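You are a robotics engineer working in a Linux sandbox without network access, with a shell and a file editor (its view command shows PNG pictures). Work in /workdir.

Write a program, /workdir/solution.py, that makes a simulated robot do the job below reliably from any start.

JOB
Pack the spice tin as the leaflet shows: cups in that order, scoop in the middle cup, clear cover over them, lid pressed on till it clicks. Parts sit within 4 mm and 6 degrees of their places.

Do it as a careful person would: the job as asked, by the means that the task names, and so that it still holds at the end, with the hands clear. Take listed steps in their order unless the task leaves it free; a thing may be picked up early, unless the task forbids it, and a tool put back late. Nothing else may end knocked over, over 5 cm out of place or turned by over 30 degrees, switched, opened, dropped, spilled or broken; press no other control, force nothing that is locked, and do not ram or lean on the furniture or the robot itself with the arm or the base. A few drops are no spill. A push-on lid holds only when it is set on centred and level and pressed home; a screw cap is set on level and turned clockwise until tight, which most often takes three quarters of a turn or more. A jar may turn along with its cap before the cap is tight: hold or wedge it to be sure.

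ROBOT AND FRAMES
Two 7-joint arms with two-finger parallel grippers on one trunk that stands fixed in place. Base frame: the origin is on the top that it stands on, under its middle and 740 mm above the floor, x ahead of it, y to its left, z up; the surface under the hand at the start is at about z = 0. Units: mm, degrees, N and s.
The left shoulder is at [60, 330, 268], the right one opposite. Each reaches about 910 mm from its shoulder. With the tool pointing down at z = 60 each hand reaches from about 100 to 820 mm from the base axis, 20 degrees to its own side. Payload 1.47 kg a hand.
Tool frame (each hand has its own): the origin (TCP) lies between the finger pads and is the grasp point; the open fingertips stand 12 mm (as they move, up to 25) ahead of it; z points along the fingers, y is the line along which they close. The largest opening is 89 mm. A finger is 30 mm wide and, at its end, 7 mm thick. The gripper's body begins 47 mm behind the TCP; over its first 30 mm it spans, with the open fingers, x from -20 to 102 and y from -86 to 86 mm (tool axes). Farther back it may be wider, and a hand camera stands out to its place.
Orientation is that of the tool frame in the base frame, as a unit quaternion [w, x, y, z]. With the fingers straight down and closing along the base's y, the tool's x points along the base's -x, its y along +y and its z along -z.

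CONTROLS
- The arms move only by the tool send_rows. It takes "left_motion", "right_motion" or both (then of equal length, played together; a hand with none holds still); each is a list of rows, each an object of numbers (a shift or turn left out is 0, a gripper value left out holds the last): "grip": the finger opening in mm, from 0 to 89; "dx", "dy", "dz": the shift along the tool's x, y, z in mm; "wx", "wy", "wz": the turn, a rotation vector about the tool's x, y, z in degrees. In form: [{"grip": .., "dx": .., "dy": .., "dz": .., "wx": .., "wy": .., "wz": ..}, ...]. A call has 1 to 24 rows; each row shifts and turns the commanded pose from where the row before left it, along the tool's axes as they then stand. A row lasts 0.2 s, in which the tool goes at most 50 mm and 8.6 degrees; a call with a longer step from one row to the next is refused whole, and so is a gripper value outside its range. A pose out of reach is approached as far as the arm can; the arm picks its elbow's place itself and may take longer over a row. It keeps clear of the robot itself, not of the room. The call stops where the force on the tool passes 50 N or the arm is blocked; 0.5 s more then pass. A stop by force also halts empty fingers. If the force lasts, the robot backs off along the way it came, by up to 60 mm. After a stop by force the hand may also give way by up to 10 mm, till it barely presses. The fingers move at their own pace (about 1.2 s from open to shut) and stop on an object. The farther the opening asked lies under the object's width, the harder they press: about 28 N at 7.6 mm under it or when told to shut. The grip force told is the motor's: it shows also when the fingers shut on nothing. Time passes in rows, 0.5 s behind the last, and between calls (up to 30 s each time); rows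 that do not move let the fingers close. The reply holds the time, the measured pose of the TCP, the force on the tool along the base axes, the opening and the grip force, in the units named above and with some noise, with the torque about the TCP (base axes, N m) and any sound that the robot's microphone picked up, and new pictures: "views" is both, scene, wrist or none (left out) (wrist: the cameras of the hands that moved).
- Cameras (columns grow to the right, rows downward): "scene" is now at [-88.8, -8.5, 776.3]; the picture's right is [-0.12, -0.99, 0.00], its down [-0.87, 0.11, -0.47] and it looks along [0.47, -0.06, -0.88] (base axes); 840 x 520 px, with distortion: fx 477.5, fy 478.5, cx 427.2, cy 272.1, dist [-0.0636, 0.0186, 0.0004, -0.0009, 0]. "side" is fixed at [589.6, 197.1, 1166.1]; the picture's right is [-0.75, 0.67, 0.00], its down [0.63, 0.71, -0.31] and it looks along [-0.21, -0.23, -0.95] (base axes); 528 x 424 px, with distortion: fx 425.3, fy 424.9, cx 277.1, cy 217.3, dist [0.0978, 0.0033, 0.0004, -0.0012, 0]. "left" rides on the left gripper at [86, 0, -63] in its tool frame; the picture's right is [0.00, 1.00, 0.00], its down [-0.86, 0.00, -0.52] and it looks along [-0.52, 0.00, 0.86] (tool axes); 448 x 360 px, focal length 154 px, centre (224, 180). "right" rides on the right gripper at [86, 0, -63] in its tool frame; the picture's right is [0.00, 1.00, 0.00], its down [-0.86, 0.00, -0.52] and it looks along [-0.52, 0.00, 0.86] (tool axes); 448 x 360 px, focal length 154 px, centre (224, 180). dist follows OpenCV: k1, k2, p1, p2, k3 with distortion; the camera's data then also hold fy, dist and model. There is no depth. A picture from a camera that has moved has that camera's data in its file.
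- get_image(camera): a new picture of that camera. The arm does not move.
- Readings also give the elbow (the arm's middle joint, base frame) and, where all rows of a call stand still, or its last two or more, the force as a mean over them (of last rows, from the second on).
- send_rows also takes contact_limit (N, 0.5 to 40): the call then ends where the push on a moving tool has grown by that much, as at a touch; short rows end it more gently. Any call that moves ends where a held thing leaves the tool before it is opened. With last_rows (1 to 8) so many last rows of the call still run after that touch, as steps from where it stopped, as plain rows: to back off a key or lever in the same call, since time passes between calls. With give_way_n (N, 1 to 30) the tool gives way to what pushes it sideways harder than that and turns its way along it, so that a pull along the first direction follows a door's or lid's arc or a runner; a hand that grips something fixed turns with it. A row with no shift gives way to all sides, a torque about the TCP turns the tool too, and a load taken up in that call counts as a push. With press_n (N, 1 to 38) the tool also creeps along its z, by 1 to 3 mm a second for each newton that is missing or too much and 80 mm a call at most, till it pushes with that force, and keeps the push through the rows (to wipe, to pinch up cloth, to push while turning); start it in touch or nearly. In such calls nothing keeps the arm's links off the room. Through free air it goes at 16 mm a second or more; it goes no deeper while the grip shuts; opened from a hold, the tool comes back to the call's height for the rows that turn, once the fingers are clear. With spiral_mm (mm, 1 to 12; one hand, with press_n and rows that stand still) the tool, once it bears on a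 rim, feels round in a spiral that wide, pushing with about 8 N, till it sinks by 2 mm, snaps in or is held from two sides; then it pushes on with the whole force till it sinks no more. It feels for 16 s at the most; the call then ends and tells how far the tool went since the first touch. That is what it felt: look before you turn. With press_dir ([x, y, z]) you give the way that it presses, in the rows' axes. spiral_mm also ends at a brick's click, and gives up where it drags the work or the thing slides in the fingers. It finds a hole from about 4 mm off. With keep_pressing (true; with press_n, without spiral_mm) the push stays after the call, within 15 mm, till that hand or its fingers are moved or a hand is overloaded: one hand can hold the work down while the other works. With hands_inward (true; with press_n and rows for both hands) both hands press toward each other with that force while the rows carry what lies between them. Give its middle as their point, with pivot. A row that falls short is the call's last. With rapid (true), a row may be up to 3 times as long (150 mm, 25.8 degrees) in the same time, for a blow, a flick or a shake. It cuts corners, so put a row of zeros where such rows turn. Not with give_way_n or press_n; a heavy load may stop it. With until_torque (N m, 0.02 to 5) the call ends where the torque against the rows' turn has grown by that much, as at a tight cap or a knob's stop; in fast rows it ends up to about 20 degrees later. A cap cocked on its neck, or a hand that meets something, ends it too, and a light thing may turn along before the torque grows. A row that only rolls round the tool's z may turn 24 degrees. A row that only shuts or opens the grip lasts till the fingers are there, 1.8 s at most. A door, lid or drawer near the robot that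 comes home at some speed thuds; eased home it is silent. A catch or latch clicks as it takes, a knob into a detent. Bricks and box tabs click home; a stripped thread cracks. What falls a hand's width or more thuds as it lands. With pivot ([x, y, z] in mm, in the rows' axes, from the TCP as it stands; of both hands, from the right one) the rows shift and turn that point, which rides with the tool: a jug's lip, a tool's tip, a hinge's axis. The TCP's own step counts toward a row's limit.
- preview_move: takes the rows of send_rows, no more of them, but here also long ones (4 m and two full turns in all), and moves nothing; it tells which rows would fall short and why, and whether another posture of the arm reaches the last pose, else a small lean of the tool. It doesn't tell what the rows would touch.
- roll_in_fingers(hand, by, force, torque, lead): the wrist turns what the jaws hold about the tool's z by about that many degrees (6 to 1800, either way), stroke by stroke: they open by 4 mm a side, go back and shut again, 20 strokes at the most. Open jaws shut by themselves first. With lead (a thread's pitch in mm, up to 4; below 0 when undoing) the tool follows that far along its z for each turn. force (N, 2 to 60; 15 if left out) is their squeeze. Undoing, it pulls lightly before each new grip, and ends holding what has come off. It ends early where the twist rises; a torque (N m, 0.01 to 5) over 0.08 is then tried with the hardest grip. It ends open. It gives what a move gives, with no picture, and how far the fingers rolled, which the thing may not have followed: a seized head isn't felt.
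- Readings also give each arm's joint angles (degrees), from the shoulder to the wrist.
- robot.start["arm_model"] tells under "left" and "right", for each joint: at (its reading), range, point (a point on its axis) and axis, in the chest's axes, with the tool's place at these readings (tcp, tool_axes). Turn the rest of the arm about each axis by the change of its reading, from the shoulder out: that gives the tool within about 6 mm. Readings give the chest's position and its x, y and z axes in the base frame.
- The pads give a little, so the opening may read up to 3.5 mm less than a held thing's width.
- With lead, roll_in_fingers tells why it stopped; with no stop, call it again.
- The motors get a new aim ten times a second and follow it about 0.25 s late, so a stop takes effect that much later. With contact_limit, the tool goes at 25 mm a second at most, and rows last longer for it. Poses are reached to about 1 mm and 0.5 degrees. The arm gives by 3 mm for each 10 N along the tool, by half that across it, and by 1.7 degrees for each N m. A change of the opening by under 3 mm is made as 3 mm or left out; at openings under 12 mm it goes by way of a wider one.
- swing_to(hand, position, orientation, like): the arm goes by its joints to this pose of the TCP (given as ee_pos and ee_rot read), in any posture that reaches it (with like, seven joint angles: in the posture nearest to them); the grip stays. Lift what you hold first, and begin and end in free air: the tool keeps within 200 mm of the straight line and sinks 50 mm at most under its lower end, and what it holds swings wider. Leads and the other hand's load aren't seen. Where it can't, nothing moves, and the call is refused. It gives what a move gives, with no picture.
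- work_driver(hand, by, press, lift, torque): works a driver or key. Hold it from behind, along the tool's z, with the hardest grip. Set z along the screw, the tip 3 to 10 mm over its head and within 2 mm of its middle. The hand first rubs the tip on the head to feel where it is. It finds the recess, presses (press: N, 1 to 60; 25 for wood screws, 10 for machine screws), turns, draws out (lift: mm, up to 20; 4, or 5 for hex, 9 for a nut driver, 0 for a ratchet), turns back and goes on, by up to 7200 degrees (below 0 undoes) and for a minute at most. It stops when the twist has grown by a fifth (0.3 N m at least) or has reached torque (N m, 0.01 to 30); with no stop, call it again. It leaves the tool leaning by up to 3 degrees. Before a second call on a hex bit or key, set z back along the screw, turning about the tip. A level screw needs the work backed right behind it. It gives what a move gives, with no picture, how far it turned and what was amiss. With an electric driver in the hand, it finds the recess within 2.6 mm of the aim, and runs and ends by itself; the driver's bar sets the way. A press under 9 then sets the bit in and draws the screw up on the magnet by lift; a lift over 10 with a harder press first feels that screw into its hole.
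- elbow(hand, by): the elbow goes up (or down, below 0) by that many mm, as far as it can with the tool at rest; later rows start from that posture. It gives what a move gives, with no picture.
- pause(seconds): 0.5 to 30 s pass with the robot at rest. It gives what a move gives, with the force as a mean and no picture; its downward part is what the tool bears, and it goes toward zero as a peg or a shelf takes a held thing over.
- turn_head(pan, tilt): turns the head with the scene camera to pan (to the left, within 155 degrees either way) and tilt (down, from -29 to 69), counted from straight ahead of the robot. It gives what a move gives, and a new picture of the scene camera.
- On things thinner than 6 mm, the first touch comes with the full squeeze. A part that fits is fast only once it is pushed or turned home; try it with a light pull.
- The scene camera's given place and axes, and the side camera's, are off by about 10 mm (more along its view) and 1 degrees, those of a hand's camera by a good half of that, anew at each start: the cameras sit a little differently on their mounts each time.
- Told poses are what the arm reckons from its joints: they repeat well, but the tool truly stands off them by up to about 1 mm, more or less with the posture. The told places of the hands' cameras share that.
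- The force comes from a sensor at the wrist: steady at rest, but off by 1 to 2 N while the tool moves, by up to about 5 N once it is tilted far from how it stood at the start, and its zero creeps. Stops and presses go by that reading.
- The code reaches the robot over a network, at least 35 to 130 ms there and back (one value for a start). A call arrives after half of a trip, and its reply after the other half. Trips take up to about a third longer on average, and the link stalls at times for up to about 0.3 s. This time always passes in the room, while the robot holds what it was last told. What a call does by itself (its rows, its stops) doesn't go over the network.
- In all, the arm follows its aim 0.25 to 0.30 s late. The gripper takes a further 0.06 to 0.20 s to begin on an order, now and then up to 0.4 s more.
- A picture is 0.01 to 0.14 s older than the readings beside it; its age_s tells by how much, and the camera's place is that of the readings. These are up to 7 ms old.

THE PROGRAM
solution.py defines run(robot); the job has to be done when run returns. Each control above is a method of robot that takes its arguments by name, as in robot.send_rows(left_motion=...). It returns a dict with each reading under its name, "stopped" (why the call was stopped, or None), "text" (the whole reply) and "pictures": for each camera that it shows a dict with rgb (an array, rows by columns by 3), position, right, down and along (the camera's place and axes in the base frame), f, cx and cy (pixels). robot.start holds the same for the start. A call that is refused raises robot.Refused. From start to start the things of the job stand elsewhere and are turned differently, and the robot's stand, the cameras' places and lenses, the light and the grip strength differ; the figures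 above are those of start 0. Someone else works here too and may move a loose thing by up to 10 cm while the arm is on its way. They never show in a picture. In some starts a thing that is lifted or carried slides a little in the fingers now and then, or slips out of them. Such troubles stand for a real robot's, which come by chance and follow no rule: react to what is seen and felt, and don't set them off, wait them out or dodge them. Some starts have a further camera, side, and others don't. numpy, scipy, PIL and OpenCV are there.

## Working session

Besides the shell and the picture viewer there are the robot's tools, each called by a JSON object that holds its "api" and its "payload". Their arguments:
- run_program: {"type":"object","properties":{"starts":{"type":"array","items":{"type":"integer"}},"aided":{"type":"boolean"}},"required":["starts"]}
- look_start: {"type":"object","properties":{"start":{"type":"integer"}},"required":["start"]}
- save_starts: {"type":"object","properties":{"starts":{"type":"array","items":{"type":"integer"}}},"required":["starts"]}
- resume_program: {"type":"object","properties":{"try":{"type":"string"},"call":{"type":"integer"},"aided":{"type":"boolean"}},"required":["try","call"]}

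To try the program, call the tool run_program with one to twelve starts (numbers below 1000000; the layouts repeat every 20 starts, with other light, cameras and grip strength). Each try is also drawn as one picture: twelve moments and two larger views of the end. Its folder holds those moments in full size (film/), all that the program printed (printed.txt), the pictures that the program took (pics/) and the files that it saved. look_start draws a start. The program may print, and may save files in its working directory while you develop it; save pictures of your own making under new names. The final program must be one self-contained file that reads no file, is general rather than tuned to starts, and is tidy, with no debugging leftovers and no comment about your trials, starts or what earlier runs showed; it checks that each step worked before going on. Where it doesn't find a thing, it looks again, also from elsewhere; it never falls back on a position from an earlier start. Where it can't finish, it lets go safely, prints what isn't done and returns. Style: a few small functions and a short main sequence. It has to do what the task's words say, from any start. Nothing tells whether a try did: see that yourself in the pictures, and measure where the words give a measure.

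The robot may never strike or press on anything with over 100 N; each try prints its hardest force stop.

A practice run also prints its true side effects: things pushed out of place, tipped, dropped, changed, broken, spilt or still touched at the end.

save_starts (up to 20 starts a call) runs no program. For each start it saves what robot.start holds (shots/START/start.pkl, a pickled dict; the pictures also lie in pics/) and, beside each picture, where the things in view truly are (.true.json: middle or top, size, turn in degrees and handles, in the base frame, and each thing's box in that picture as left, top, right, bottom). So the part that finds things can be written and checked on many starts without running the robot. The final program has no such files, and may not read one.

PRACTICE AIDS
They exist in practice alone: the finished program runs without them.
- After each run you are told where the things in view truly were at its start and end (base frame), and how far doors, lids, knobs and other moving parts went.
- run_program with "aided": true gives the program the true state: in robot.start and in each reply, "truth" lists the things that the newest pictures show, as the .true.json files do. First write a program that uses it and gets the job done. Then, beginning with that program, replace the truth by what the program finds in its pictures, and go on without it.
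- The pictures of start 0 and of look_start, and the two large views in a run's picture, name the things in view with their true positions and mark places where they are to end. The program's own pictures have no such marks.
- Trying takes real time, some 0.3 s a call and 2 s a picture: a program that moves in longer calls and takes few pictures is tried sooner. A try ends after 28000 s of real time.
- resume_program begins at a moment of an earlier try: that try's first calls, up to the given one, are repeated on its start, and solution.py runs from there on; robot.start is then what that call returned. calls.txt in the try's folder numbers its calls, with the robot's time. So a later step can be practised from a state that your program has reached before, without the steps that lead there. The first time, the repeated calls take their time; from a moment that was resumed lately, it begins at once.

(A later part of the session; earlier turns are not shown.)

```bash
cd /workdir; cat dev/p_arm.py dev/p_plan.py
```

```text
def tool_axes(pose):
    return Rotation.from_euler("ZYX", [pose[3], pose[4], 180], degrees=True).as_matrix()


def fingertip(width):
    """How far the fingertips stand ahead of the TCP at this opening."""
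    return np.sqrt(55.0 ** 2 - (width / 2 - 8.9) ** 2) - 30.0


def between(way, step, turn):
    """Evenly spaced poses along a way, without its first."""
    poses = []
    for start, end in zip(way, way[1:]):
        count = int(max(np.linalg.norm((end - start)[:3]) / step, np.linalg.norm((end - start)[3:]) / turn)) + 1
        poses += list(np.linspace(start, end, count + 1)[1:])
    return poses


# offset and turn: the held part's spot, counted from the hand's pose; origin: the pose in which it was taken
Load = namedtuple("Load", "name grip offset turn origin")


class Arm:
    """One arm, with the pose that it was last told to take and what it holds."""

    def __init__(self, robot, side):
        self.robot, self.side, self.sign = robot, side, 1 if side == "left" else -1
        self.base = np.array(robot.start["arm_model"][side]["point"][0][:2])
        self.rest = np.array([250, self.sign * 620, 380, self.sign * 90, 0], float)
        self.mount, self.load, self.bad_grasps = np.zeros(6), None, []
        self.parked = self.stopped = self.heard_click = False
        self.take(robot.start, afresh=True)

    def take(self, reply, afresh=False):
        self.reply, self.width = reply, reply[self.side + "_width"]
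        self.position = np.array(reply[self.side + "_ee_pos"])
        self.heard_click |= "snap" in str(reply.get("heard"))
        self.axes = Rotation.from_quat(np.roll(reply[self.side + "_ee_rot"], -1)).as_matrix()
        if afresh:
            wound = bearing(self.position[:2] - self.base) + self.sign * reply[self.side + "_joint angles"][6]
            yaw, lean, _ = Rotation.from_matrix(self.axes).as_euler("ZYX", degrees=True)
            self.pose = np.array([*self.position, wound + wrap(yaw - wound), lean])

    def send(self, rows, **options):
        self.take(self.robot.send_rows(**{self.side + "_motion": rows}, **options))
        return self.reply

    def settle(self):
        self.take(self.send([{}, {}]), afresh=True)

    def rows(self, poses):
        rows, position, axes = [], self.position, self.axes
        for pose in poses:
            turn = Rotation.from_matrix(axes.T @ tool_axes(pose)).as_rotvec(degrees=True)
            rows.append(dict(zip(("dx", "dy", "dz", "wx", "wy", "wz"), map(float, (*axes.T @ (pose[:3] - position), *turn)))))
            position, axes = pose[:3], tool_axes(pose)
        return rows

    def can_follow(self, way):
        rows = self.rows(between([self.pose, *way], 1000, 90))
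        try:
            return "short" not in self.robot.preview_move(**{self.side + "_motion": rows})["text"]
        except self.robot.Refused:
            return False

    def follow(self, *way, step=40, grip=None, **options):
        """Go through these poses; tells whether the hand got to the last one."""
        self.parked = False
        poses = between([self.pose, *way], step, 6.5)
        for first in range(0, len(poses), 23):
            batch = poses[first:first + 23]
            rows, leeway = self.rows(batch) + [{}], min(9, 3 + 0.012 * step * len(batch))
            if grip is not None:
                rows[0]["grip"] = float(grip)
            self.stopped, self.pose = self.send(rows, **options)["stopped"], batch[-1]
            twist = Rotation.from_matrix(self.axes.T @ tool_axes(self.pose)).magnitude()
            if self.stopped or np.linalg.norm(self.position - self.pose[:3]) > leeway or np.degrees(twist) > 2:
                self.settle()
                return False
        return True

    def go(self, *way, **options):
        if not self.follow(*way, **options):
            self.check_load()
            raise Trouble(f"the {self.side} hand did not get through")

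    def rise(self, z, step=15):
        if self.pose[2] < z - 1:
            self.go(at_height(self.pose, z), step=step)

    def lift_elbow(self):
        """An elbow that has sagged sideways keeps the hand from going down near the arm's foot."""
        if self.reply[self.side + "_elbow"][2] < 470:
            self.take(self.robot.elbow(hand=self.side, by=300))

    def wound_up(self):
        """A far reach may roll the upper arm half round, after which the shoulder runs out of turn."""
        return abs(self.reply[self.side + "_joint angles"][2]) > 90

    def swing_to_rest(self):
        """Go by the joints, into the plain posture with the elbow up."""
        out = float(bearing(self.rest[:2] - self.base))
        like = [-self.sign * out, 0, 0, 110, 0, 110, 90 - self.sign * out]
        orientation = np.roll(Rotation.from_matrix(tool_axes(self.rest)).as_quat(), 1)
        self.robot.swing_to(hand=self.side, position=self.rest[:3].tolist(), orientation=orientation.tolist(), like=like)
        self.settle()
        self.parked = True

    def grip(self, width):
        self.send([{"grip": float(np.clip(width, 0, 88))}])

    def look(self):
        return View(self.robot.get_image(camera=self.side)["pictures"][self.side], self.mount)

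    def holds(self):
        return self.load is not None and self.width > self.load.grip.width - 4

    def check_load(self):
        if self.load and not self.holds():
            raise Trouble(f"the {self.load.name} has left the fingers")

    def load_spot(self):
        return np.array([*(self.position + self.axes @ self.load.offset), self.pose[3] + self.load.turn])

    def wrist_room(self, pose):
        """How far the wrist keeps from the shoulder and from the column under it."""
        along = tool_axes(pose)[:, 2]
        wrist = pose[:3] - 247 * along - [*self.base, 268]
        from_shoulder = np.hypot(wrist @ along, np.linalg.norm(np.cross(wrist, along)) - 76)
        return min(from_shoulder, np.linalg.norm(wrist[:2]) - 40)


class World:
    """The robot and what is known of the things on the table."""

    def __init__(self, robot):
        self.robot, self.arms = robot, [Arm(robot, "left"), Arm(robot, "right")]
        self.spots, self.leaflet, self.packed = {}, None, set()

    def place(self, name):
        """The spot at which a part belongs."""
        tin = self.spots["tin"]
        if name == "scoop":
            middle = (tin + self.spots["turmeric"])[:2] / 2
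            return np.array([*(middle + GRIPS[name].along * heading(tin[3] + 90)), PARTS[name].seat, tin[3] - 90])
        offset = RING_RADIUS * heading(tin[3] + RING[name]) if name in RING else 0
        return np.array([*(tin[:2] + offset), PARTS[name].seat, 0])

    def misfit(self, name):
        """How far the middle of a part is from its place."""
        (seen,), (wanted,) = placed(np.array([[GRIPS[name].along, 0, 0]]), np.array([self.spots[name], self.place(name)]))
        return np.linalg.norm(seen - wanted)

    def scoop_error(self):
        return wrap(self.place("scoop")[3] - self.spots["scoop"][3])

    def in_place(self, name):
        """The scoop hardly shows against the turmeric, so it is given more leeway."""
        if name == "scoop":
            return self.misfit(name) < 6 and abs(self.scoop_error()) < 5
        return any(arm.heard_click for arm in self.arms) if name == "lid" else self.misfit(name) < 3.6

    def propped(self, name):
        """Whether a part rests on other things, where it may lean and its height is unsure."""
        return self.spots[name][2] > 10 and self.misfit(name) > 8

    def in_tin(self, spot):
        return "tin" in self.spots and apart(spot, self.spots["tin"]) < PARTS["tin"].radius


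def hand_balls(width, load=None):
    """Balls (x, y, z, radius in the tool's axes) that together fill the hand and the rim of its load."""
    tip = fingertip(width)
    finger = ((3.5, tip - 4, 4), (4, tip - 14, 5), (7, tip - 28, 8), (14, tip - 48, 13), (26, -64, 17))
    balls = [(x, side * (width / 2 + out), z, r) for side in (-1, 1) for x in (-11, 0, 11) for out, z, r in finger]
    balls += [(x, y, -62, 15) for x in (30, 60, 87) for y in (-10, 10)] + [(0, 0, z, 55) for z in (-105, -150, -200, -260)]
    if load:
        balls += [(x, y, z, 4) for x, y, z in ring(PARTS[load].radius - 4, tip + GRIPS[load].up - 4, 18)[:, :3]]
    return np.array(balls, float)


def closing_balls(grip):
    """The hand with all the space that its fingers close through."""
    return np.vstack([hand_balls(width) for width in np.linspace(grip.width, grip.opening, 3)])


def fixed_gaps(world, points):
    """How far points are from the leaflet, the wall behind it and the robot's feet."""
    behind, aside = ((points[:, :2] - world.leaflet[:2]) @ heading(world.leaflet[3] + turn) for turn in (0, 90))
    leaflet = np.max([np.abs(aside) - 210, 0.89 * (0.5 * points[:, 2] - behind), points[:, 2] - 265], axis=0)
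    feet = [np.maximum(apart(points, arm.base) - 65, points[:, 2] - 150) for arm in world.arms]
    return np.min([leaflet, 205 - behind, *feet, apart(points, np.zeros(2)) - 60], axis=0)


def gaps_to(world, points, name):
    """How far points are from a loose thing; of the tin, only its wall counts."""
    spot, part = world.spots[name], PARTS[name]
    beside = apart(points, spot) - part.radius
    return np.maximum(np.abs(beside + 1) - 1 if name == "tin" else beside, points[:, 2] - spot[2] - part.height)


def gaps(world, points, ignored):
    """How far points are from all things but the loose ones named."""
    return np.min([fixed_gaps(world, points), *(gaps_to(world, points, name) for name in world.spots if name not in ignored)], axis=0)


def clearance(world, poses, balls, ignored=PARTS):
    """The least gap that the hand has in these poses."""
    points = np.vstack([pose[:3] + balls[:, :3] @ tool_axes(pose).T for pose in poses])
    return (gaps(world, points, ignored) - np.tile(balls[:, 3], len(poses))).min()


def exposure(world, name, start, ends):
    """The lengths of straight legs, where a stretch with the load over other things counts fivefold."""
    points = np.linspace(start[:2], ends, 30)
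    over = [apart(points, spot) < PARTS[other].radius + PARTS[name].radius for other, spot in world.spots.items() if other != name]
    return apart(start, ends) * (1 + 4 * np.any(over, axis=0).mean(axis=0))


def routes(world, arm, start, end, width, load=None):
    """Ways from start to end, by one corner at most, that keep off the fixed things; the best first."""
    corners = np.vstack([(start + end)[:2] / 2, table_around(np.array([310, 0, 0, 0]), (180, 690), 30)[:, :2]])
    costs = sum(exposure(world, load, pose, corners) if load else apart(pose, corners) for pose in (start, end))
    costs[0] -= 20
    balls = hand_balls(width, load)
    least_gap = min(20, *(clearance(world, [pose], balls) - 2 for pose in (start, end)))
    least_room = min(160, *(arm.wrist_room(pose) - 3 for pose in (start, end)))
    for corner in corners[np.argsort(costs)[:300]]:
        via = start + (end - start) * apart(start, corner) / (apart(start, corner) + apart(end, corner) + 1e-6)
        via[:2] = corner
        poses = between([start, via, end], 25, 15)
        if min(map(arm.wrist_room, poses)) >= least_room and clearance(world, poses, balls) >= least_gap:
            yield [via, end]


def travel(world, arm, end, grip=None):
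    """Bring the hand to a pose above the things on the table."""
    load = arm.load and arm.load.name
    for way in islice(routes(world, arm, arm.pose, end, max(arm.width, grip or 0), load), 0, 40, 8):
        if arm.can_follow(way):
            arm.go(*way, step=30 if load else 40, grip=grip)
            return arm.lift_elbow()
    raise Trouble(f"the {arm.side} hand finds no way")


def park(world, arm):
    """Take an empty hand up and aside, where it hides nothing."""
    if not arm.parked:
        with suppress(Trouble):
            arm.rise(150, step=30)
            travel(world, arm, arm.rest)
        arm.follow(at_height(arm.pose, arm.rest[2]))
        arm.swing_to_rest()


def make_room(world, arm):
    """Park the other arm, and this one too if its shoulder has to be unwound."""
    for one in world.arms:
        if one is not arm or one.wound_up():
            park(world, one)


def arms_for(world, spot):
    """The arms that can work at a spot: the nearer one first, but at the tin the one that is there."""
    arms = [arm for arm, other in (world.arms, world.arms[::-1]) if apart(spot, other.base) > 200]
    return sorted(arms, key=lambda arm: apart(spot, arm.base) + 1000 * (arm.parked and world.in_tin(spot)))


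def grasp_pose(spot, grip, yaw, lean):
    """A leaning hand grips with the lower corners of its fingertips."""
    tips = spot[:3] + [*(grip.along * heading(spot[3])), grip.up]
    return np.array([*(tips - tool_axes([0, 0, 0, yaw, lean]) @ [lean / 3, -grip.aside, fingertip(grip.width)]), yaw, lean])


def stances(world, arm, ignored, spot, grip, lean=0, yaws=None):
    """Poses in which the hand has room for this grip at a spot, each with its cost."""
    if yaws is None:
        yaws = spot[3] + np.arange(0, 360, 180 if grip.along else 15)
    out, balls, options = bearing(spot[:2] - arm.base), closing_balls(grip), []
    for winding in wrap(np.asarray(yaws) - out):
        pose = grasp_pose(spot, grip, out + winding, lean)
        gap = clearance(world, [pose], balls, ignored)
        failed = [bad for bad in arm.bad_grasps if apart(pose, bad) < 15 and bad[4] == lean]
        if gap > 2 and abs(winding) < 170 and 132 + 15 * len(failed) < arm.wrist_room(pose) < 625 and len(failed) < 3:
            alike = sum(abs(wrap(2 * (pose[3] - bad[3]))) < 50 for bad in failed)
            options.append((2 * max(0, abs(winding) - 120) + 10 * max(0, 20 - gap) + 100 * alike, pose))
    return options


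def free_spot(world, arm, name):
    """A bare patch of table near the tin that both arms can work at."""
    spots = table_around(np.array([310, 0, 0, 0]), (170, 700), 10)
    room = np.minimum(fixed_gaps(world, spots) - 20, gaps(world, spots, [name])) - PARTS[name].radius
    from_tin = apart(spots, world.spots["tin"])
    usable = (room > 12) & (from_tin > 110) & (from_tin < 340) & (apart(spots, arm.base) < 560)
    usable &= np.all([apart(spots, one.base) > 225 for one in world.arms], axis=0)
    if not usable.any():
        raise Trouble(f"there is no room to set the {name} down")
    costs = apart(spots, world.spots[name]) + 6 * np.maximum(0, 45 - room)
    return np.array([*spots[usable][costs[usable].argmin(), :3], world.place(name)[3]])


# over: the pose that the part is carried to; packs: whether that is over the tin or over a free spot
Move = namedtuple("Move", "name arm grip grasp over packs")


def moves(world, arm, name, grip, lean, packs):
    """Ways to take a part with this grip and carry it on, the best first."""
    spot, carry = world.spots[name], PARTS[name].carry
    goal = at_height(world.place(name), carry) if packs else free_spot(world, arm, name)
    if packs and name in RING:
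        inward = bearing((world.spots["tin"] - goal)[:2])
        ends = [(cost + extra, pose) for yaw, extra in ((inward, 0), (inward + 180, 100))
                for cost, pose in stances(world, arm, [name], goal, grip, lean, [yaw])]
    else:
        ends = stances(world, arm, [name], goal, grip, lean)
    options = []
    for (cost, grasp), (more, end) in product(stances(world, arm, [name], spot, grip, lean), ends):
        if not grip.along or abs(wrap(end[3] - grasp[3] - goal[3] + spot[3])) < 1:
            cost += more + 0.3 * abs(end[3] - grasp[3]) + 0.1 * abs(grasp[3] - arm.pose[3])
            options.append((cost, Move(name, arm, grip, grasp, at_height(end, end[2] - goal[2] + carry), packs)))
    return [move for _, move in sorted(options, key=lambda option: option[0])]


def hover(grasp, extra=0):
    return at_height(grasp, max(grasp[2] + 25, 75) + extra)


def in_reach(world, move):
    name, arm, grip, grasp, over, packs = move
    down = at_height(over, over[2] - PARTS[name].carry + PARTS[name].seat * packs - 5)
    lifted = at_height(grasp, max(over[2], grasp[2] + 15))
    there = next(routes(world, arm, arm.pose, hover(grasp, 35), grip.opening), None)
    onward = next(routes(world, arm, lifted, over, grip.width, name), None)
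    return there and onward and arm.can_follow([*there, grasp, lifted, *onward, down])


def first_in_reach(world, options):
    for move in options:
        make_room(world, move.arm)
        if in_reach(world, move):
            return move
    raise Trouble("no hand gets a grip on it")


def plans(world, name):
    """Ways to pack a part; after them, ways to fetch it to where it can be taken better."""
    usual, spare = GRIPS[name], SPARE_GRIPS.get(name, GRIPS[name])
    for grip, lean, packs in ((usual, 0, not world.propped(name)), *product((usual, spare), (0, 18, 26, 34), [False])):
        for arm in arms_for(world, world.spots[name]):
            yield from moves(world, arm, name, grip, lean, packs)[:18:3]


def rescues(world, name, mouth, axis):
    """Ways to take a toppled cup by its flanks and tip it up; after them, by its ends, to lay it in the open."""
    spot, tilt = np.append(mouth, bearing(axis)), np.degrees(np.arccos(axis[2]))
    flanks, ends = Grip(52, 65, 16, -4, 0, max(-6, 20 - mouth[2])), Grip(40, 52, 14, -20, 0, 0)
    share = min(1, tilt / 55)
    ways = [(flanks, 0, 0, -55 * share), (flanks, 180, -20 * share, 34 * share)]
    if tilt > 120:
        ways = [(flanks, turn, 26, -55) for turn in (0, 90, 180, 270)]
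    elif tilt > 70:
        ways += [(ends, 90, 0, 0), (ends, -90, 0, 0)]
    for (grip, turn, lean_before, lean_after), arm in product(ways, arms_for(world, spot)):
        for _, grasp in stances(world, arm, CUPS, spot, grip, lean_before, [spot[3] + turn]):
            goal = free_spot(world, arm, name)
            # Leaning straight outward would stretch the wrist till it flips.
            sideways = bearing(goal[:2] - arm.base) + np.copysign(60, grasp[3] - bearing(spot[:2] - arm.base))
            options = stances(world, arm, [name], goal, GRIPS[name], lean_after)
            for _, end in sorted(options, key=lambda option: option[0] + abs(option[1][3] - sideways))[:12:2]:
                yield Move(name, arm, grip, grasp, at_height(end, end[2] + CUP.carry), False)


def blocker(world, move):
    """A cup that stands where the fingers have to go, or None."""
    hand = move.grasp[:3] + hand_balls(move.grip.opening)[:, :3] @ tool_axes(move.grasp).T
    return next((other for other in CUPS if other != move.name and gaps_to(world, hand, other).min() < 4), None)
```

```bash
cd /workdir; cat dev/p_find.py dev/p_task.py
```

```text
def visit(world, spot, height=125):
    """Bring a hand over a spot, as near as it can go."""
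    lookout = Grip(88, 88, 0, 0, 0, height)
    for arm in arms_for(world, spot):
        outward = spot[:2] - arm.base
        above = np.array([*(arm.base + outward * max(1, 205 / np.linalg.norm(outward))), 0, arm.pose[3]])
        options = stances(world, arm, PARTS, above, lookout)
        for _, pose in sorted(options, key=lambda option: option[0] + 0.3 * abs(option[1][3] - arm.pose[3]))[:12:3]:
            make_room(world, arm)
            with suppress(Trouble):
                arm.rise(110)
                travel(world, arm, pose, grip=88)
                return arm
    raise Trouble("no hand gets there to look")


def look_from(world, arm, spot, yaw, z, ahead, aside=0):
    """A list with the picture taken when the spot lies so far ahead of the hand; empty if it cannot get there."""
    pose = np.array([*(spot[:2] - ahead * heading(yaw) - aside * heading(yaw + 90)), z, yaw, 0])
    if clearance(world, [pose], hand_balls(88)) > 25:
        with suppress(Trouble):
            travel(world, arm, pose, grip=88)
            return [arm.look()]
    return []


def vantage_views(world):
    """Pictures of the table from one place after another."""
    for arm in world.arms:
        park(world, arm)
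    yield View(world.robot.get_image(camera="scene")["pictures"]["scene"])
    for arm in world.arms:
        yield arm.look()
    for x, y in ((300, 560), (330, 300), (280, 60), (280, -60), (330, -300), (300, -560)):
        with suppress(Trouble):
            yield visit(world, np.array([x, y, 0, 0]), 280).look()


def search(world, names, missed=()):
    """Look for things all over the table, though not where they were missed or where others stand."""
    spots = table_around(np.array([350, 0, 0, 0]), (320, 850), 4)
    taken = [(spot, PARTS[other].radius) for other, spot in world.spots.items() if other not in names]
    for spot, radius in taken + [(spot, 40) for spot in missed]:
        spots = spots[apart(spots, spot) > radius]
    best = dict.fromkeys(names, -1)
    for view in vantage_views(world):
        for name in names:
            spot, score = glimpse(view, name, spots)
            if score > best[name]:
                best[name], world.spots[name] = score, spot
        if min(best.values()) > 0.5:
            break


def fit_mount(views, tin):
    """The camera's mount and the tin's spot that agree with all these views, and the worst misfit."""
    rim, look = np.array([0, 0, PARTS["tin"].height]), LOOKS["tin"]
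    seen = [locate(view, "tin", glimpse(view, "tin", table_around(tin, 100))[0], 15, 32) for view in views]
    views, seen = [view for view, spot in zip(views, seen) if spot is not None], [spot for spot in seen if spot is not None]
    if len(views) < 3:
        return np.zeros(6), tin, np.inf
    guess = np.array([0, 0, 0, 0, 0, 0, *tin[:2]])
    for _ in range(3):
        local = [(spot[:3] + rim - view.position) @ view.axes for view, spot in zip(views, seen)]

        def misfit(x):
            offsets = [view.set_mount(x[:6]).position + view.axes @ one - rim - [*x[6:], 0] for view, one in zip(views, local)]
            return np.concatenate([*offsets, x[:6] / [16, 16, 24, 1.2, 1.2, 1.2]])

        guess = least_squares(misfit, guess).x
        worst, tin = np.abs(misfit(guess)[:-6]).max(), np.array([*guess[6:], 0, tin[3]])
        seen = [refine(view, look, tin, rise=True)[0] for view in views]
    return guess[:6], tin, worst


def calibrate(world, arm):
    """Look at the tin from several sides to learn how this hand's camera really sits."""
    make_room(world, arm)
    for _ in range(3):
        views = []
        for winding, *where in ((-60, 250, 30, 0), (-75, 140, 25, 45), (-20, 175, 0, -10), (30, 140, 25, -45), (75, 115, 45, 0)):
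            tin = world.spots["tin"]
            views += look_from(world, arm, tin, bearing(tin[:2] - arm.base) + arm.sign * winding, *where)
            if len(views) == 1:
                world.spots["tin"] = glimpse(views[0], "tin", table_around(tin, 120))[0]
        mount, world.spots["tin"], worst = fit_mount(views, world.spots["tin"])
        if worst < 2.5:
            arm.mount = mount
            return views
        search(world, ["tin"])
    raise Trouble(f"the {arm.side} camera does not find the tin")


def survey(world):
    """Find the leaflet, the tin and the parts, and calibrate the hands' cameras."""
    for arm in world.arms:
        arm.follow(at_height(arm.pose, arm.rest[2]), grip=88)
    for arm in world.arms:
        arm.swing_to_rest()
    world.leaflet = find_leaflet([next(vantage_views(world))], np.array([520, 0, 0, 0]), (120, 400, 0, 15), (6, 8, 1, 3))
    search(world, ["tin"])
    views = [view for arm in world.arms for view in calibrate(world, arm)]
    world.leaflet = find_leaflet(views, world.leaflet, (30, 40, 0, 4), (2, 3, 1, 0.8))
    search(world, ORDER)


def see_tin(world, view):
    """Bring the tin's spot up to date; if it has been moved, the cups in it tell how it has turned."""
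    old = world.spots["tin"]
    for reach in (6, 110):
        new = locate(view, "tin", old, reach)
        if new is not None:
            break
    else:
        raise Trouble("the tin does not show")
    world.spots["tin"], cups = new, world.packed & set(RING)
    if apart(new, old) > 8 and cups:
        turned = new + grid((0, 0, 0, 28), (1, 1, 1, 0.5))
        places = {name: placed(np.array([[*(RING_RADIUS * heading(RING[name])), CUP.seat]]), turned)[:, 0] for name in cups}
        scores = sum(edge_score(view, LOOKS[name], np.c_[places[name], turned[:, 3]]) for name in cups)
        world.spots["tin"] = turned[scores.argmax()]
        world.spots.update({name: world.place(name) for name in world.packed})


def see(world, view, name, reach):
    """Bring a part's spot up to date; tells whether it shows in the view."""
    spot = world.spots[name]
    if spot[2]:
        spot = locate(view, name, spot, 10)
    else:
        spot = locate(view, name, glimpse(view, name, table_around(spot, reach))[0], 10)
    if spot is not None and not spot[2] and world.in_tin(spot):
        spot = locate(view, name, at_height(spot, CUP.seat), 10)
    if spot is not None:
        world.spots[name] = spot
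    return spot is not None


def see_fallen(world, view, name):
    """Look for a part that may lie in the tin or lean on other things; a leaning lid is known by its knob."""
    spot = locate(view, "knob" if name == "lid" else name, at_height(world.spots[name], 22), 110, 24)
    if spot is not None and spot[2] < 15:
        spot = locate(view, name, at_height(spot, CUP.seat if world.in_tin(spot) else 0), 15)
    if spot is not None:
        world.spots[name] = spot
    return spot is not None


def see_all_round(world, name):
    """The mouth and axis of a cup that may have toppled, and their score."""
    spot = world.spots[name]
    arm = visit(world, spot, 190)
    views, out = [arm.look()], bearing(spot[:2] - arm.base)
    for winding in sorted((-135, -45, 45, 135), reverse=arm.pose[3] > out):
        views += look_from(world, arm, spot, out + winding, 170, -25)
    rims = [ring(PARTS[other].radius - 0.6, PARTS[other].height, 64)[:, :3] + world.spots[other][:3] for other in {*CUPS, "tin"} - {name}]
    return fit_cup(views, rims, spot)


def sight(world, arm, name):
    """Take a new picture and bring a part and its neighbours up to date; tells whether it shows."""
    view = arm.look()
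    near_tin = apart(world.spots[name], world.spots["tin"]) < 190
    if world.in_tin(world.spots[name]) and name != "lid":
        see_tin(world, view)
    for other in ORDER:
        if other != name and other not in world.packed and apart(world.spots[other], arm.position) < 200:
            see(world, view, other, 45)
    if world.in_tin(world.spots[name]) and name in CUPS:
        for other in world.packed - {name}:
            if see(world, view, other, 0) and not world.in_place(other):
                world.packed.remove(other)
    return see(world, view, name, 110) or (near_tin and see_fallen(world, view, name))


def find(world, name):
    """Look at a part from close by, searching the table if it is not there; gives the arm that sees it."""
    missed = []
    for _ in range(3):
        with suppress(Trouble):
            arm = visit(world, world.spots[name])
            if sight(world, arm, name):
                return arm
        missed.append(world.spots[name])
        search(world, [name], missed)
    world.spots[name] = missed[0]
    raise Trouble(f"the {name} is nowhere to be seen")


def aim(world, move):
    """Bring the open fingers right over the part; gives the pose in which to grip it."""
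    name, arm, grip, grasp = move[:4]
    for _ in range(4):
        if not sight(world, arm, name):
            raise Trouble(f"the {name} is no longer there")
        spot = world.spots[name]
        turn = lined_up(grasp[3], spot[3]) - grasp[3] if grip.along else 0
        grasp = grasp_pose(spot, grip, grasp[3] + turn, grasp[4])
        if apart(grasp, move.grasp) > 25 or abs(turn) > 20 or clearance(world, [grasp], closing_balls(grip), [name]) < 0:
            raise Trouble(f"the {name} has been moved")
        if np.linalg.norm(hover(grasp)[:3] - arm.position) < 2.5 and abs(turn) < 5:
            return grasp
        arm.go(hover(grasp), step=20)
    raise Trouble(f"the {name} does not keep still")


def pick(world, move, by_sight=True):
    name, arm, grip, grasp = move[:4]
    arm.bad_grasps.append(grasp)
    travel(world, arm, hover(grasp, 35), grip=grip.opening)
    grasp = aim(world, move) if by_sight else grasp
    arm.go(hover(grasp), step=20)
    doubt = 12 * world.propped(name)
    if not arm.follow(at_height(grasp, grasp[2] - doubt), step=5, contact_limit=5):
        if arm.position[2] > grasp[2] + (4 + doubt if by_sight else 12) or not arm.stopped:
            raise Trouble(f"the fingers meet something beside the {name}")
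        arm.go(at_height(arm.pose, arm.position[2] + 3))
    arm.grip(grip.width - 12)
    if arm.width < grip.width - 4 or (grip is GRIPS[name] and arm.width > grip.width + 4):
        raise Trouble(f"the fingers have missed the {name}")
    arm.bad_grasps.pop()
    spot = world.spots[name]
    offset = arm.axes.T @ (spot[:3] - arm.position)
    arm.load = Load(name, grip, np.array([offset[0], -grip.aside, offset[2]]), spot[3] - grasp[3], grasp)
    arm.rise(max(move.over[2], grasp[2] + 15))


def pose_over_place(world, arm):
    """Look at the tin and at the held part; gives the pose that brings the part over its place."""
    name, view = arm.load.name, arm.look()
    if name == "lid" and see(world, view, "cover", 0):
        world.spots["tin"][:2] = world.spots["cover"][:2]
    elif name != "lid":
        see_tin(world, view)
    else:
        raise Trouble("the cover does not show through the lid")
    if name == "scoop":
        see(world, view, "turmeric", 0)
    held = None if name in ("scoop", "cover") else locate(view, name, arm.load_spot(), 8)
    error = world.place(name) - (arm.load_spot() if held is None else held)
    return np.array([*(arm.position[:2] + error[:2]), arm.pose[2], arm.pose[3] + wrap(error[3]) * (name == "scoop"), 0])


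def align(world, arm):
    """Correct the hand till two looks agree; gives their mean."""
    pose = pose_over_place(world, arm)
    for _ in range(4):
        arm.go(pose, step=20)
        before, pose = pose, pose_over_place(world, arm)
        if np.linalg.norm(pose - before) < 3.5:
            return (pose + before) / 2
    raise Trouble(f"the {arm.load.name} does not come over its place")


def lower(arm, pose, z):
    """Go down gently from this pose till the load touches or its foot is at z; gives the height of the foot."""
    arrived = arm.follow(pose, at_height(pose, arm.position[2] + z - arm.load_spot()[2]), step=2.5, contact_limit=3)
    arm.check_load()
    if not (arrived or arm.stopped):
        raise Trouble(f"the {arm.side} hand cannot go down there")
    return arm.load_spot()[2]


def let_go(world, arm, spot):
    world.spots[arm.load.name], wider, arm.load = spot, arm.load.grip.release, None
    arm.grip(arm.width + wider)
    arm.settle()
    arm.follow(at_height(arm.pose, max(arm.pose[2] + 25, 110)), step=10)


def seat(arm):
    """Circle under a light push, so that a cover or lid on the rim slips in; then push a lid till it clicks."""
    way = np.vstack([[0, 0], 2.5 * heading(np.arange(23) * 32.7).T, [0, 0]])
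    arm.send([{"dx": dx, "dy": dy} for dx, dy in np.diff(way, axis=0).tolist()], press_n=3)
    for force in (24, 34):
        if arm.load.name == "lid" and arm.load_spot()[2] < PARTS["lid"].seat + 4.5 and not arm.heard_click:
            arm.send([{}] * 12, press_n=force, give_way_n=2)
    arm.send([{}] * 8, press_n=1, give_way_n=1)
    arm.settle()
    arm.check_load()


def put_in(world, arm):
    """Set the held part down at its place."""
    name = arm.load.name
    fall = PARTS[name].fall if world.packed else 0
    foot = lower(arm, align(world, arm), PARTS[name].seat + (fall or -5))
    if name in ("cover", "lid") and foot < PARTS["tin"].height + 3:
        seat(arm)
    if name == "lid" and not arm.heard_click:
        world.packed.discard("cover")
        raise Trouble("the lid does not click; the cover may ride on the rim")
    if arm.load_spot()[2] > PARTS[name].seat + fall + (2.5 if name == "cover" else 4.5):
        raise Trouble(f"the {name} does not go in")
    let_go(world, arm, world.place(name))


def nudge(world, arm, cup, yaw, turn=0):
    """Slide a cup to its place and turn it, with the fingers spread just inside its rim."""
    start, end = (np.array([*spot[:2], 40.5 + fingertip(26), yaw, 0]) for spot in (world.spots[cup], world.place(cup)))
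    arm.go(at_height(start, 85), grip=23)
    arm.go(start, step=2.5, contact_limit=3)
    arm.grip(30)
    arm.follow(end + [0, 0, 0, turn, 0], step=1, contact_limit=5)
    arm.grip(24)
    arm.rise(110, step=10)


def set_down(world, arm, pose):
    """Carry the held part over this pose and set it down there."""
    arm.rise(arm.pose[2] + PARTS[arm.load.name].carry - arm.load_spot()[2])
    travel(world, arm, at_height(pose, arm.pose[2]))
    lower(arm, arm.pose, -5)
    let_go(world, arm, at_height(arm.load_spot(), 0))


def recover(world, arm):
    """After trouble: put back what the hand still holds, and get the fingers clear."""
    arm.settle()
    if arm.holds():
        with suppress(Trouble, world.robot.Refused):
            set_down(world, arm, arm.load.origin)
            see_tin(world, visit(world, world.spots["tin"]).look())
    if arm.holds():
        with suppress(Trouble):
            lower(arm, arm.pose, -5)
    if arm.load:
        world.spots[arm.load.name], arm.load = at_height(arm.load_spot(), 0), None
    arm.grip(arm.width + 10)
    arm.follow(at_height(arm.pose, max(arm.pose[2], 120)), step=10)


def stand_up(world, name):
    """Look at a cup from all sides; if it has toppled, clear the way to it and set it upright in the open."""
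    for _ in range(6):
        mouth, axis, score = see_all_round(world, name)
        if score < 0.3 or axis[2] > 0.95:
            return
        world.spots[name] = np.append(mouth - CUP.height / 2 * (axis + [0, 0, 1]), 0)
        move = first_in_reach(world, rescues(world, name, mouth, axis))
        if other := blocker(world, move):
            world.packed.discard(other)
            move = first_in_reach(world, (move for move in plans(world, other) if not move.packs))
        pick(world, move, by_sight=move.name != name)
        set_down(world, move.arm, move.over)


def straighten_scoop(world, arm):
    """Look at the scoop from low down and aslant, where its handle shows best; turn its cup till it points right."""
    for _ in range(5):
        views = look_from(world, arm, world.spots["turmeric"], -45 * arm.sign, 72, 40)
        if not (views and see(world, views[0], "turmeric", 0) and see(world, views[0], "scoop", 0)):
            return
        if abs(world.scoop_error()) < 3:
            return
        nudge(world, arm, "turmeric", lined_up(arm.pose[3], world.spots["scoop"][3]), np.clip(world.scoop_error(), -70, 70))


def handle(world, name):
    """Take one step toward getting a part packed, and look at the outcome."""
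    arm = find(world, name)
    if name == "cover" or not (world.in_place(name) if name == "lid" else world.misfit(name) < 12):
        move = first_in_reach(world, plans(world, name))
        pick(world, move)
        if not move.packs:
            return set_down(world, move.arm, move.over)
        travel(world, move.arm, move.over)
        put_in(world, move.arm)
        arm = find(world, name)
    if name in CUPS and 2.3 < world.misfit(name) < 12:
        nudge(world, arm, name, arm.pose[3])
        find(world, name)
    if name == "scoop" and world.misfit(name) < 12:
        straighten_scoop(world, arm)
    if world.in_place(name):
        world.packed.add(name)


def attempt(world, step, name):
    """Take a step and tell whether it went through; if not, get the hands clear."""
    try:
        step(world, name)
        return True
    except (Trouble, world.robot.Refused) as trouble:
        print(f"Trying again, as {trouble}.")
    for arm in world.arms:
        if not arm.parked:
            recover(world, arm)
    return False


def pack(world, names):
    """Pack these parts in their order, taking one up again if it is seen out of place."""
    tries = dict.fromkeys(names, 0)
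    while name := next((name for name in names if name not in world.packed), None):
        tries[name] += 1
        if tries[name] > 10:
            raise Trouble(f"the {name} does not get to its place")
        if not attempt(world, handle, name) and name in CUPS:
            attempt(world, stand_up, name)


def run(robot):
    world = World(robot)
    try:
        survey(world)
        for names in (CUPS, ["scoop"], ["cover", "lid"]):
            pack(world, names)
    except (Trouble, robot.Refused) as trouble:
        print(f"Giving up, as {trouble}. Not packed: {', '.join(name for name in ORDER if name not in world.packed)}.")
    for arm in world.arms:
        with suppress(Trouble, robot.Refused):
            park(world, arm)
```

```bash
cd /workdir; cat dev/s38.py; cat dev/p_debug.py; cat dev/nt.sh
```

```text
from vis import *
for b,L in runs('033_start{69,70}*','048*','051*','052*','047*'):
    A=[e for e in L if e['tag'].startswith('align') and 15<e['state'][e['cam']+'_width']<24 and e['T']['scoop']['foot_top_z'][0]>45]
    if not A: continue
    a=A[-1]; nxt=[e for e in L if e['call']>a['call']][0]
    p=np.array(a['state'][a['cam']+'_ee_pos']); h=heading(tyaw(a))
    inh=np.array(a['T']['scoop']['centre'][:2])-p[:2]; cup=np.array(a['T']['turmeric']['centre'][:2])-p[:2]
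    end=np.array(nxt['T']['scoop']['centre'][:2])-nxt['T']['turmeric']['centre'][:2]
    print(b,a['cam'][0],round(tyaw(a)),'in hand %.1f  cup from tcp %.1f  end %.1f side %.1f'%(inh@h,cup@h,end@h,end@heading(tyaw(a)+90)), 'cup-tin',np.subtract(nxt['T']['turmeric']['centre'],nxt['T']['tin']['centre'])[:2])


import pickle as _pickle, time as _time, traceback as _tb, sys as _sys, builtins as _b
_NAMES = {"lentil": "red lentil cup", "fennel": "fennel seed cup", "cumin": "cumin seed cup", "urad": "urad dal cup", "mustard": "mustard seed cup",
          "chilli": "chilli powder cup", "turmeric": "turmeric cup", "scoop": "brass spice scoop", "cover": "clear inner cover", "lid": "spice tin lid", "tin": "round spice tin"}
_run = run
np.set_printoptions(suppress=True, precision=1, linewidth=200)
_clock, _lines, _G = [0.0, 0], [], {}


def note(*a):
    _lines.append(" ".join(map(str, ("%6.1f #%d" % tuple(_clock), *(round(float(x), 2) if isinstance(x, (float, np.floating)) else x for x in a)))))


def print(*a):
    note("PRINT", *a)
    if a != _G.get("said"):
        _b.print("#%d" % _clock[1], *(str(x).replace("Trying again, as the", "") for x in a))
    _G["said"] = a


def _true(name):
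    t = _G["spy"].T.get(_NAMES[name])
    if t is None:
        return np.full(4, np.nan)
    return np.array([*(t["centre"][:2] - (9 * heading(t["yaw"]) if name == "scoop" else 0 * heading(0))), t["foot_top_z"][0], t["yaw"] if name == "scoop" else 0.])


def _err(name, spot):
    e = spot - _true(name)
    e[3] = wrap(e[3]) if name == "scoop" else 0
    return e


def _tilt(name):
    return (_G["spy"].T.get(_NAMES[name]) or {}).get("tilt")


class _Spy:
    def __init__(self, robot):
        self._r, self.start, self.Refused, self.T, self.log, self.last = robot, robot.start, robot.Refused, {}, [], robot.start
        self._see(robot.start, "start")

    def _see(self, rep, what):
        if "t" in rep:
            _clock[0] = rep["t"]; self.last = rep
        truth = rep.get("truth") or []
        for t in truth:
            old = self.T.get(t["name"])
            if old and old["foot_top_z"][0] < 3 and t["foot_top_z"][0] < 3 and np.hypot(*(np.subtract(old["centre"], t["centre"])[:2])) > 3:
                note("TRUTH moved", t["name"], old["centre"], t["centre"], old["yaw"], t["yaw"])
            self.T[t["name"]] = t
        if rep.get("heard"):
            note("HEARD", rep["heard"])
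        if rep.get("stopped") and "as much as was asked" not in rep["stopped"]:
            note("STOPPED", rep["stopped"][:150], rep.get("left_ee_pos"), rep.get("right_ee_pos"))
        f, tag, name = _sys._getframe(), [], ""
        while f:
            if f.f_code.co_name in ("align", "aim", "find", "search", "calibrate", "survey") or f.f_code.co_name.startswith("look_") and f.f_code.co_name != "look_from":
                tag.append(f.f_code.co_name); name = name or f.f_locals.get("name", "")
            f = f.f_back
        for cam, pic in (rep.get("pictures") or {}).items():
            w = _G.get("world")
            mount = next((a.mount for a in w.arms if a.side == cam), np.zeros(6)) if w else np.zeros(6)
            self.log.append(dict(tag=((tag or ["start"])[0] + " " + name).strip(), cam=cam, pic=pic, call=_clock[1], truth={t["name"]: t for t in truth}, used=mount.copy(),
                                 spots={k: v.copy() for k, v in w.spots.items()} if w else {},
                                 state={k: v for k, v in self.last.items() if k not in ("pictures", "truth", "text", "arm_model")}))

    def __getattr__(self, name):
        def call(**k):
            _clock[1] += 1
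            rep = getattr(self._r, name)(**k)
            if name == "preview_move" and "short" in rep["text"]:
                note("preview:", rep["text"][:150])
            self._see(rep, name)
            if name == "send_rows" and "out of reach" in rep["text"]:
                note("SHORT", [l for l in rep["text"].split("\n") if "out of reach" in l][0][50:200])
            if name == "send_rows" and "press_n" in k:
                side = "left" if "left_motion" in k else "right"
                note("press", {a: b for a, b in k.items() if "motion" not in a}, rep[side + "_ee_pos"], rep[side + "_ft_force"], rep[side + "_width"], rep["stopped"], [l for l in rep["text"].split("\n") if "spiral" in l or "touch" in l])
            return rep
        return call


def _wrap(holder, fn, report):
    old = holder[fn] if isinstance(holder, dict) else getattr(holder, fn)

    def new(*a, **k):
        r = old(*a, **k)
        try:
            report(r, *a, **k)
        except Exception:
            note("DEBUG FAILED", fn, _tb.format_exc()[-300:])
        return r
    holder.__setitem__(fn, new) if isinstance(holder, dict) else setattr(holder, fn, new)


_g = globals()
_wrap(World, "__init__", lambda r, w, robot: _G.update(world=w))
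_wrap(Arm, "follow", lambda r, arm, *way, **k: note("  follow", arm.side, way[-1], "" if r else "FAILED", "miss", arm.position - way[-1][:3], arm.width))
_wrap(Arm, "grip", lambda r, arm, w: note("  grip", w, arm.width))
_wrap(_g, "fit_mount", lambda r, views, tin: note("MOUNT", len(views), r[0], "tin err", _err("tin", r[1]), "worst", r[2]))
_wrap(_g, "search", lambda r, w, names, missed=(): note("SEARCH", {n: round(float(np.linalg.norm(_err(n, w.spots[n])[:2]))) if _NAMES[n] in _G["spy"].T else None for n in names}))
_wrap(_g, "sight", lambda r, w, arm, name: note("sight", name, r, w.spots[name], "err", _err(name, w.spots[name]), "tilt", _tilt(name),
                                                *(("off place", w.spots[name] - w.place(name)) if w.in_tin(w.spots[name]) else ())))
_wrap(_g, "see_all_round", lambda r, w, name: note("ALLROUND", name, "err", r[0] - 20 * r[1] - _G["spy"].T[_NAMES[name]]["centre"], "mouth", r[0], "tilt", np.degrees(np.arccos(r[1][2])), _tilt(name), "head", bearing(r[1]), "score", r[2]))
_wrap(_g, "first_in_reach", lambda m, w, options: note("PLAN", m.name, m.arm.side, m.grip.width, m.grasp, m.over, "packs" if m.packs else "ASIDE"))
_wrap(_g, "lower", lambda r, arm, pose, z: note("lower", arm.load.name, z, r, arm.reply[arm.side + "_ft_force"], arm.reply[arm.side + "_torque"]))
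_wrap(_g, "locate", lambda r, view, name, spot, reach, rise=0: _sys._getframe(2).f_code.co_name in ("pose_over_place", "see_tin") and note("  held" if name != "tin" else "  tin", name, None if r is None else (_err(name, r), r - spot), _tilt(name)))
_wrap(_g, "nudge", lambda r, w, arm, name, yaw, turn=0: note("NUDGE", name, turn) or _b.print("nudged", name, round(turn)))
_wrap(_g, "straighten_scoop", lambda r, w, arm: note("STRAIGHT", w.scoop_error(), w.misfit("scoop"), "err", _err("scoop", w.spots["scoop"])))
_wrap(_g, "see_fallen", lambda r, w, view, name: note("FALLEN", name, r, w.spots[name], _true(name), _tilt(name)))


_wrap(Arm, "swing_to_rest", lambda r, arm: note("  swung", arm.side, arm.reply[arm.side + "_joint angles"]))
_wrap(Arm, "lift_elbow", lambda r, arm: arm.reply[arm.side + "_elbow"][2] < 470 and note("  elbow stays low", arm.reply[arm.side + "_elbow"]))


def _report():
    tin, out, bad = _true("tin"), [], False
    w = _G["world"]
    w.spots["tin"] = np.array([*tin[:3], w.spots["tin"][3]])
    w.spots["turmeric"] = w.spots["tin"]
    for name in ORDER:
        e = _true(name) - w.place(name)
        if name == "scoop":
            e[:2] += 9 * (heading(_true(name)[3]) - heading(w.place(name)[3]))
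        out.append("%s %.1f" % (name[:3], np.linalg.norm(e[:2])) + (" z%+.0f" % e[2] if abs(e[2]) > 1.5 else "") + (" %+.0fdeg" % wrap(e[3]) if name == "scoop" else ""))
        bad |= not (np.linalg.norm(e[:2]) < 4 and abs(e[2]) < 2 and (name != "scoop" or abs(wrap(e[3])) < 6))
    print("BAD" if bad else "GOOD", ", ".join(out), "turn %.0f" % w.spots["tin"][3])


def run(robot):
    spy = _G["spy"] = _Spy(robot)
    try:
        _run(spy)
        spy.get_image(camera="scene")
        _report()
    except Exception:
        print(_tb.format_exc())
    for e in spy.log:
        e["pic"] = {k: v for k, v in e["pic"].items() if k != "rgb"} | {"png": cv2.imencode(".png", e["pic"]["rgb"])[1].tobytes()}
    _pickle.dump(spy.log, open("log.pkl", "wb"))
    open("notes.txt", "w").write("\n".join(_lines) + "\n")
    _b.print("END t %.0f cpu %.1f" % (_clock[0], _time.process_time()))
#!/bin/bash
sed 's/array//g; s/  */ /g' /workdir/runs/$1*/notes.txt | awk -v A=$2 -v B=$3 '{n=substr($2,2)+0; if(n>=A&&n<=B)print}' | cut -c1-${4:-165}
```

```bash
cd /workdir; grep -n -i "scoop" runs/054_start95/notes.txt | cut -c1-260 | tail -40
```

```text
26:  72.9 #55 SEARCH {'lentil': 1, 'fennel': 11, 'cumin': 11, 'urad': 5, 'mustard': 8, 'chilli': 12, 'turmeric': 10, 'scoop': 9, 'cover': 4, 'lid': 12}
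244: 412.0 #313 sight scoop True [ 243.  -191.4    0.    19.2] err [1.5 1.5 0.  0.2] tilt 0
249: 423.8 #321 PLAN scoop right 19.6 [ 251.5 -188.5   32.3   19.2    0. ] [244.6 150.2  90.3 -90.    0. ] packs
251: 428.1 #324 sight scoop True [ 242.4 -191.6    0.    19.4] err [0.9 1.4 0.  0.4] tilt 0
253: 429.6 #326 sight scoop True [ 241.8 -191.3    0.    18.2] err [ 0.3  1.7  0.  -0.8] tilt 0
263: 446.6 #337 lower scoop 31.2 30.48 [0.1, 0.4, -0.2] [-0.05, -0.01, 0.02]
272: 471.9 #351 sight scoop True [245.7 162.3  30.  -92.5] err [ 0.4  1.3  0.  -0.5] tilt 0 off place [ 1.   3.3  0.  -2.5]
```

```bash
cd /workdir; dev/nt.sh 054_start95 300 365 200; cat dev/vis.py; ls runs | cut -c1-3 | uniq -c | tail -30
```

```text
 396.8 #300 tin tin (([1.3, 1. , 0. , 0. ]), ([-0.4, 1.7, 0. , 0. ])) 0
 396.8 #300 held turmeric (([0.8, 2.3, 0.9, 0. ]), ([1.7, 1.4, 0. , 0. ])) 1
 397.9 #301 follow right [243. 149.3 111.7 -45. 0. ] miss [ 0.4 0.7 -0.4] 55.6
 397.9 #302 tin tin (([1.2, 0.6, 0. , 0. ]), ([-0.1, -0.4, 0. , 0. ])) 0
 397.9 #302 held turmeric (([-0.3, 1.4, 0.3, 0. ]), ([0.8, 0.1, 0. , 0. ])) 1
 402.5 #303 follow right [243.5 149.7 68. -45. 0. ] miss [ 0. -0.5 0.8] 55.6
 402.5 #303 lower turmeric 14 14.81 [-0.1, 0.2, -0.7] [-0.03, -0.04, 0.02]
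 403.7 #304 grip 62.6 62.3
 406.5 #306 follow right [243.4 149.2 110. -44.8 -0.1] miss [0. 0.8 0.6] 62.3
 407.7 #308 follow right [244.2 150.6 137.3 -44.8 0. ] miss [-0.2 -0.9 -0. ] 88.5
 407.7 #309 tin tin (([1.4, 0.8, 0. , 0. ]), ([0.2, 0.2, 0. , 0. ])) 0
 407.7 #309 sight turmeric True [244.7 149.6 4. 0. ] err [0.7 1.6 0. 0. ] tilt 0 off place [ 0.3 -1.2 0. 0. ]
 410.6 #311 follow right [ 241.1 -190.1 137.3 -44.8 0. ] miss [-0.2 0.5 -0.7] 88.5
 412.0 #313 sight scoop True [ 243. -191.4 0. 19.2] err [1.5 1.5 0. 0.2] tilt 0
 413.4 #314 follow right [ 241.1 -190.1 150. -44.8 0. ] miss [ 0.3 -0.1 0.1] 88.5
 416.8 #316 follow right [ 250. -620. 380. -90. 0.] miss [-1.3 1. 1.8] 88.5
 419.1 #318 follow right [ 250. -620. 380. -90. 0.] miss [-0.6 0. 0.2] 88.5
 423.8 #320 swung right [-55.6, -24.6, -0.9, 115.8, -0.4, 88.7, 33.6]
 423.8 #321 PLAN scoop right 19.6 [ 251.5 -188.5 32.3 19.2 0. ] [244.6 150.2 90.3 -90. 0. ] packs
 428.1 #323 follow right [ 251.5 -188.5 110. 19.2 0. ] miss [-0.6 0.1 -0.4] 36.4
 428.1 #324 sight scoop True [ 242.4 -191.6 0. 19.4] err [0.9 1.4 0. 0.4] tilt 0
 429.6 #325 follow right [ 250.9 -188.6 75. 19.4 0. ] miss [ 0.1 -0.4 0.6] 36.4
 429.6 #326 sight scoop True [ 241.8 -191.3 0. 18.2] err [ 0.3 1.7 0. -0.8] tilt 0
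 430.9 #327 follow right [ 250.3 -188.4 75. 18.2 0. ] miss [ 0.7 0.2 -0.3] 36.4
 433.5 #328 follow right [ 250.3 -188.4 32.3 18.2 0. ] miss [-0.3 -0.1 0.5] 36.4
 434.9 #329 grip 7.6 19.6
 436.4 #330 follow right [ 250.3 -188.4 90.3 18.2 0. ] miss [ 0.8 -0.1 0.3] 19.6
 440.9 #332 follow right [244.6 150.2 90.3 -90. 0. ] miss [-1.2 0.3 0.1] 19.6
 442.3 #334 tin tin (([1.3, 0.6, 0. , 0. ]), ([-0.1, -0.1, 0. , 0. ])) 0
 443.3 #335 follow right [244.5 150.4 90.3 -90. 0. ] miss [ 0.4 -0.7 0. ] 19.6
 443.3 #336 tin tin (([1.6, 0.3, 0. , 0. ]), ([ 0.2, -0.4, 0. , 0. ])) 0
 446.6 #337 follow right [244.6 150.4 64.2 -90. 0. ] miss [-0.2 0.7 -0.8] 19.6
 446.6 #337 lower scoop 31.2 30.48 [0.1, 0.4, -0.2] [-0.05, -0.01, 0.02]
 447.9 #338 grip 22.2 22.0
 450.6 #340 follow right [244.4 151.2 110. -90.3 0.2] miss [ 0.7 -0.8 0.4] 22.0
 451.8 #341 follow right [244.4 151.2 150. -90.3 0.2] miss [-0.7 0.5 0.5] 22.0
 457.1 #343 follow right [ 250. -620. 380. -90. 0.] miss [-1.1 0.3 0.6] 22.0
 459.8 #345 follow right [ 250. -620. 380. -90. 0.] miss [ 0.5 0.1 -0.4] 22.0
 464.8 #347 swung right [-55.5, -24.4, -0.8, 115.6, -0.5, 88.9, 33.9]
 470.2 #349 follow right [244.8 158.8 137.3 -45.3 0. ] miss [-1.7 -0.5 -0.1] 88.5
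 471.9 #351 tin tin (([1.4, 0.5, 0. , 0. ]), ([-0.2, 0.3, 0. , 0. ])) 0
 471.9 #351 sight scoop True [245.7 162.3 30. -92.5] err [ 0.4 1.3 0. -0.5] tilt 0 off place [ 1. 3.3 0. -2.5]
 475.8 #353 follow right [216.7 121.1 72. 45. 0. ] miss [-0.4 -0.4 -0.7] 88.5
 478.2 #355 follow right [243.7 149.5 85. 86.8 0. ] miss [0.3 0. 0.5] 23.1
 480.5 #356 follow right [243.7 149.5 65.3 86.8 0. ] miss [-0.3 0.1 0.2] 23.1
 481.8 #357 grip 30 30.1
 483.0 #358 follow right [244.4 150.5 65.3 90. 0. ] miss [0.2 0.3 0.2] 30.1
 484.5 #359 grip 24 24.1
 486.3 #360 follow right [244.4 150.5 110. 90. 0. ] miss [ 0.2 -0.5 -0.4] 24.1
 486.3 #360 NUDGE turmeric 3.16
 488.7 #362 follow right [215.4 121.2 72. 45. 0. ] miss [-0.2 0.1 -0.7] 87.5
 488.7 #363 STRAIGHT 0.92 3.05 err [ 0.1 0.6 0. -1.9]
 490.4 #364 follow right [215.4 121.2 150. 45. 0. ] miss [-0.5 -0. 0.2] 87.5
import sys,glob,os; sys.path.insert(0,'/workdir/dev')
import data as _d
from data import load,mont,NAMES
exec(open('/workdir/dev/p_head.py').read()+open('/workdir/dev/p_see.py').read())
np.set_printoptions(suppress=True,precision=2,linewidth=170)
def runs(*pats):
    for pat in pats:
      for d in sorted(glob.glob('/workdir/runs/'+pat)):
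        b=os.path.basename(d)
        if not os.path.exists(d+'/log.pkl'): continue
        if b<'013': yield from _d.runs(b); continue
        L=load(d+'/log.pkl'); T={}
        for e in L:
            T.update(e['truth']); e['T']={k:T[v] for k,v in NAMES.items() if v in T}; e['T']['leaflet']=T.get('leaflet'); e['mount']=e['used']; e['run']=b
        yield b,L
def tspot(t,name): 
    return np.array([*(t['centre'][:2]-(9*heading(t['yaw']) if name=='scoop' else 0*heading(0))),t['foot_top_z'][0],t['yaw'] if name=='scoop' else 0.])
def view(e): return View(e['pic'],e['mount'][:6])
def tyaw(e): return Rotation.from_quat(np.roll(e['state'][e['cam']+'_ee_rot'],-1)).as_euler('ZYX',degrees=True)[0]
def px(v,P):
    q=(P-v.position)@v.axes; return q[:,:2]/q[:,2:]*v.picture['f']+[v.picture['cx'],v.picture['cy']]
def crop(e,v,P,k,size=240,marks=()):
    c=px(v,np.array([P[:3]]))[0]; s=size/(2*k)
    M=np.array([[-s,0,size/2+s*c[0]],[0,-s,size/2+s*c[1]]]); im=cv2.warpAffine(np.ascontiguousarray(e['pic']['rgb'][:,:,::-1]),M,(size,size),flags=cv2.INTER_CUBIC)
    for Q,col in marks:
        for u in px(v,Q): cv2.circle(im,tuple(int(round(x)) for x in M@[*u,1]),1,col,-1)
    return im
      1 025
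      1 026
      1 027
      1 028
     12 029
      6 030
      1 031
     12 032
      9 033
      1 034
      1 035
      1 036
      1 037
      1 038
      1 039
      1 040
      1 041
      1 042
      1 043
      1 044
      1 045
      1 046
      1 047
     12 048
      1 049
      1 050
      1 051
      1 052
      1 053
     12 054
```

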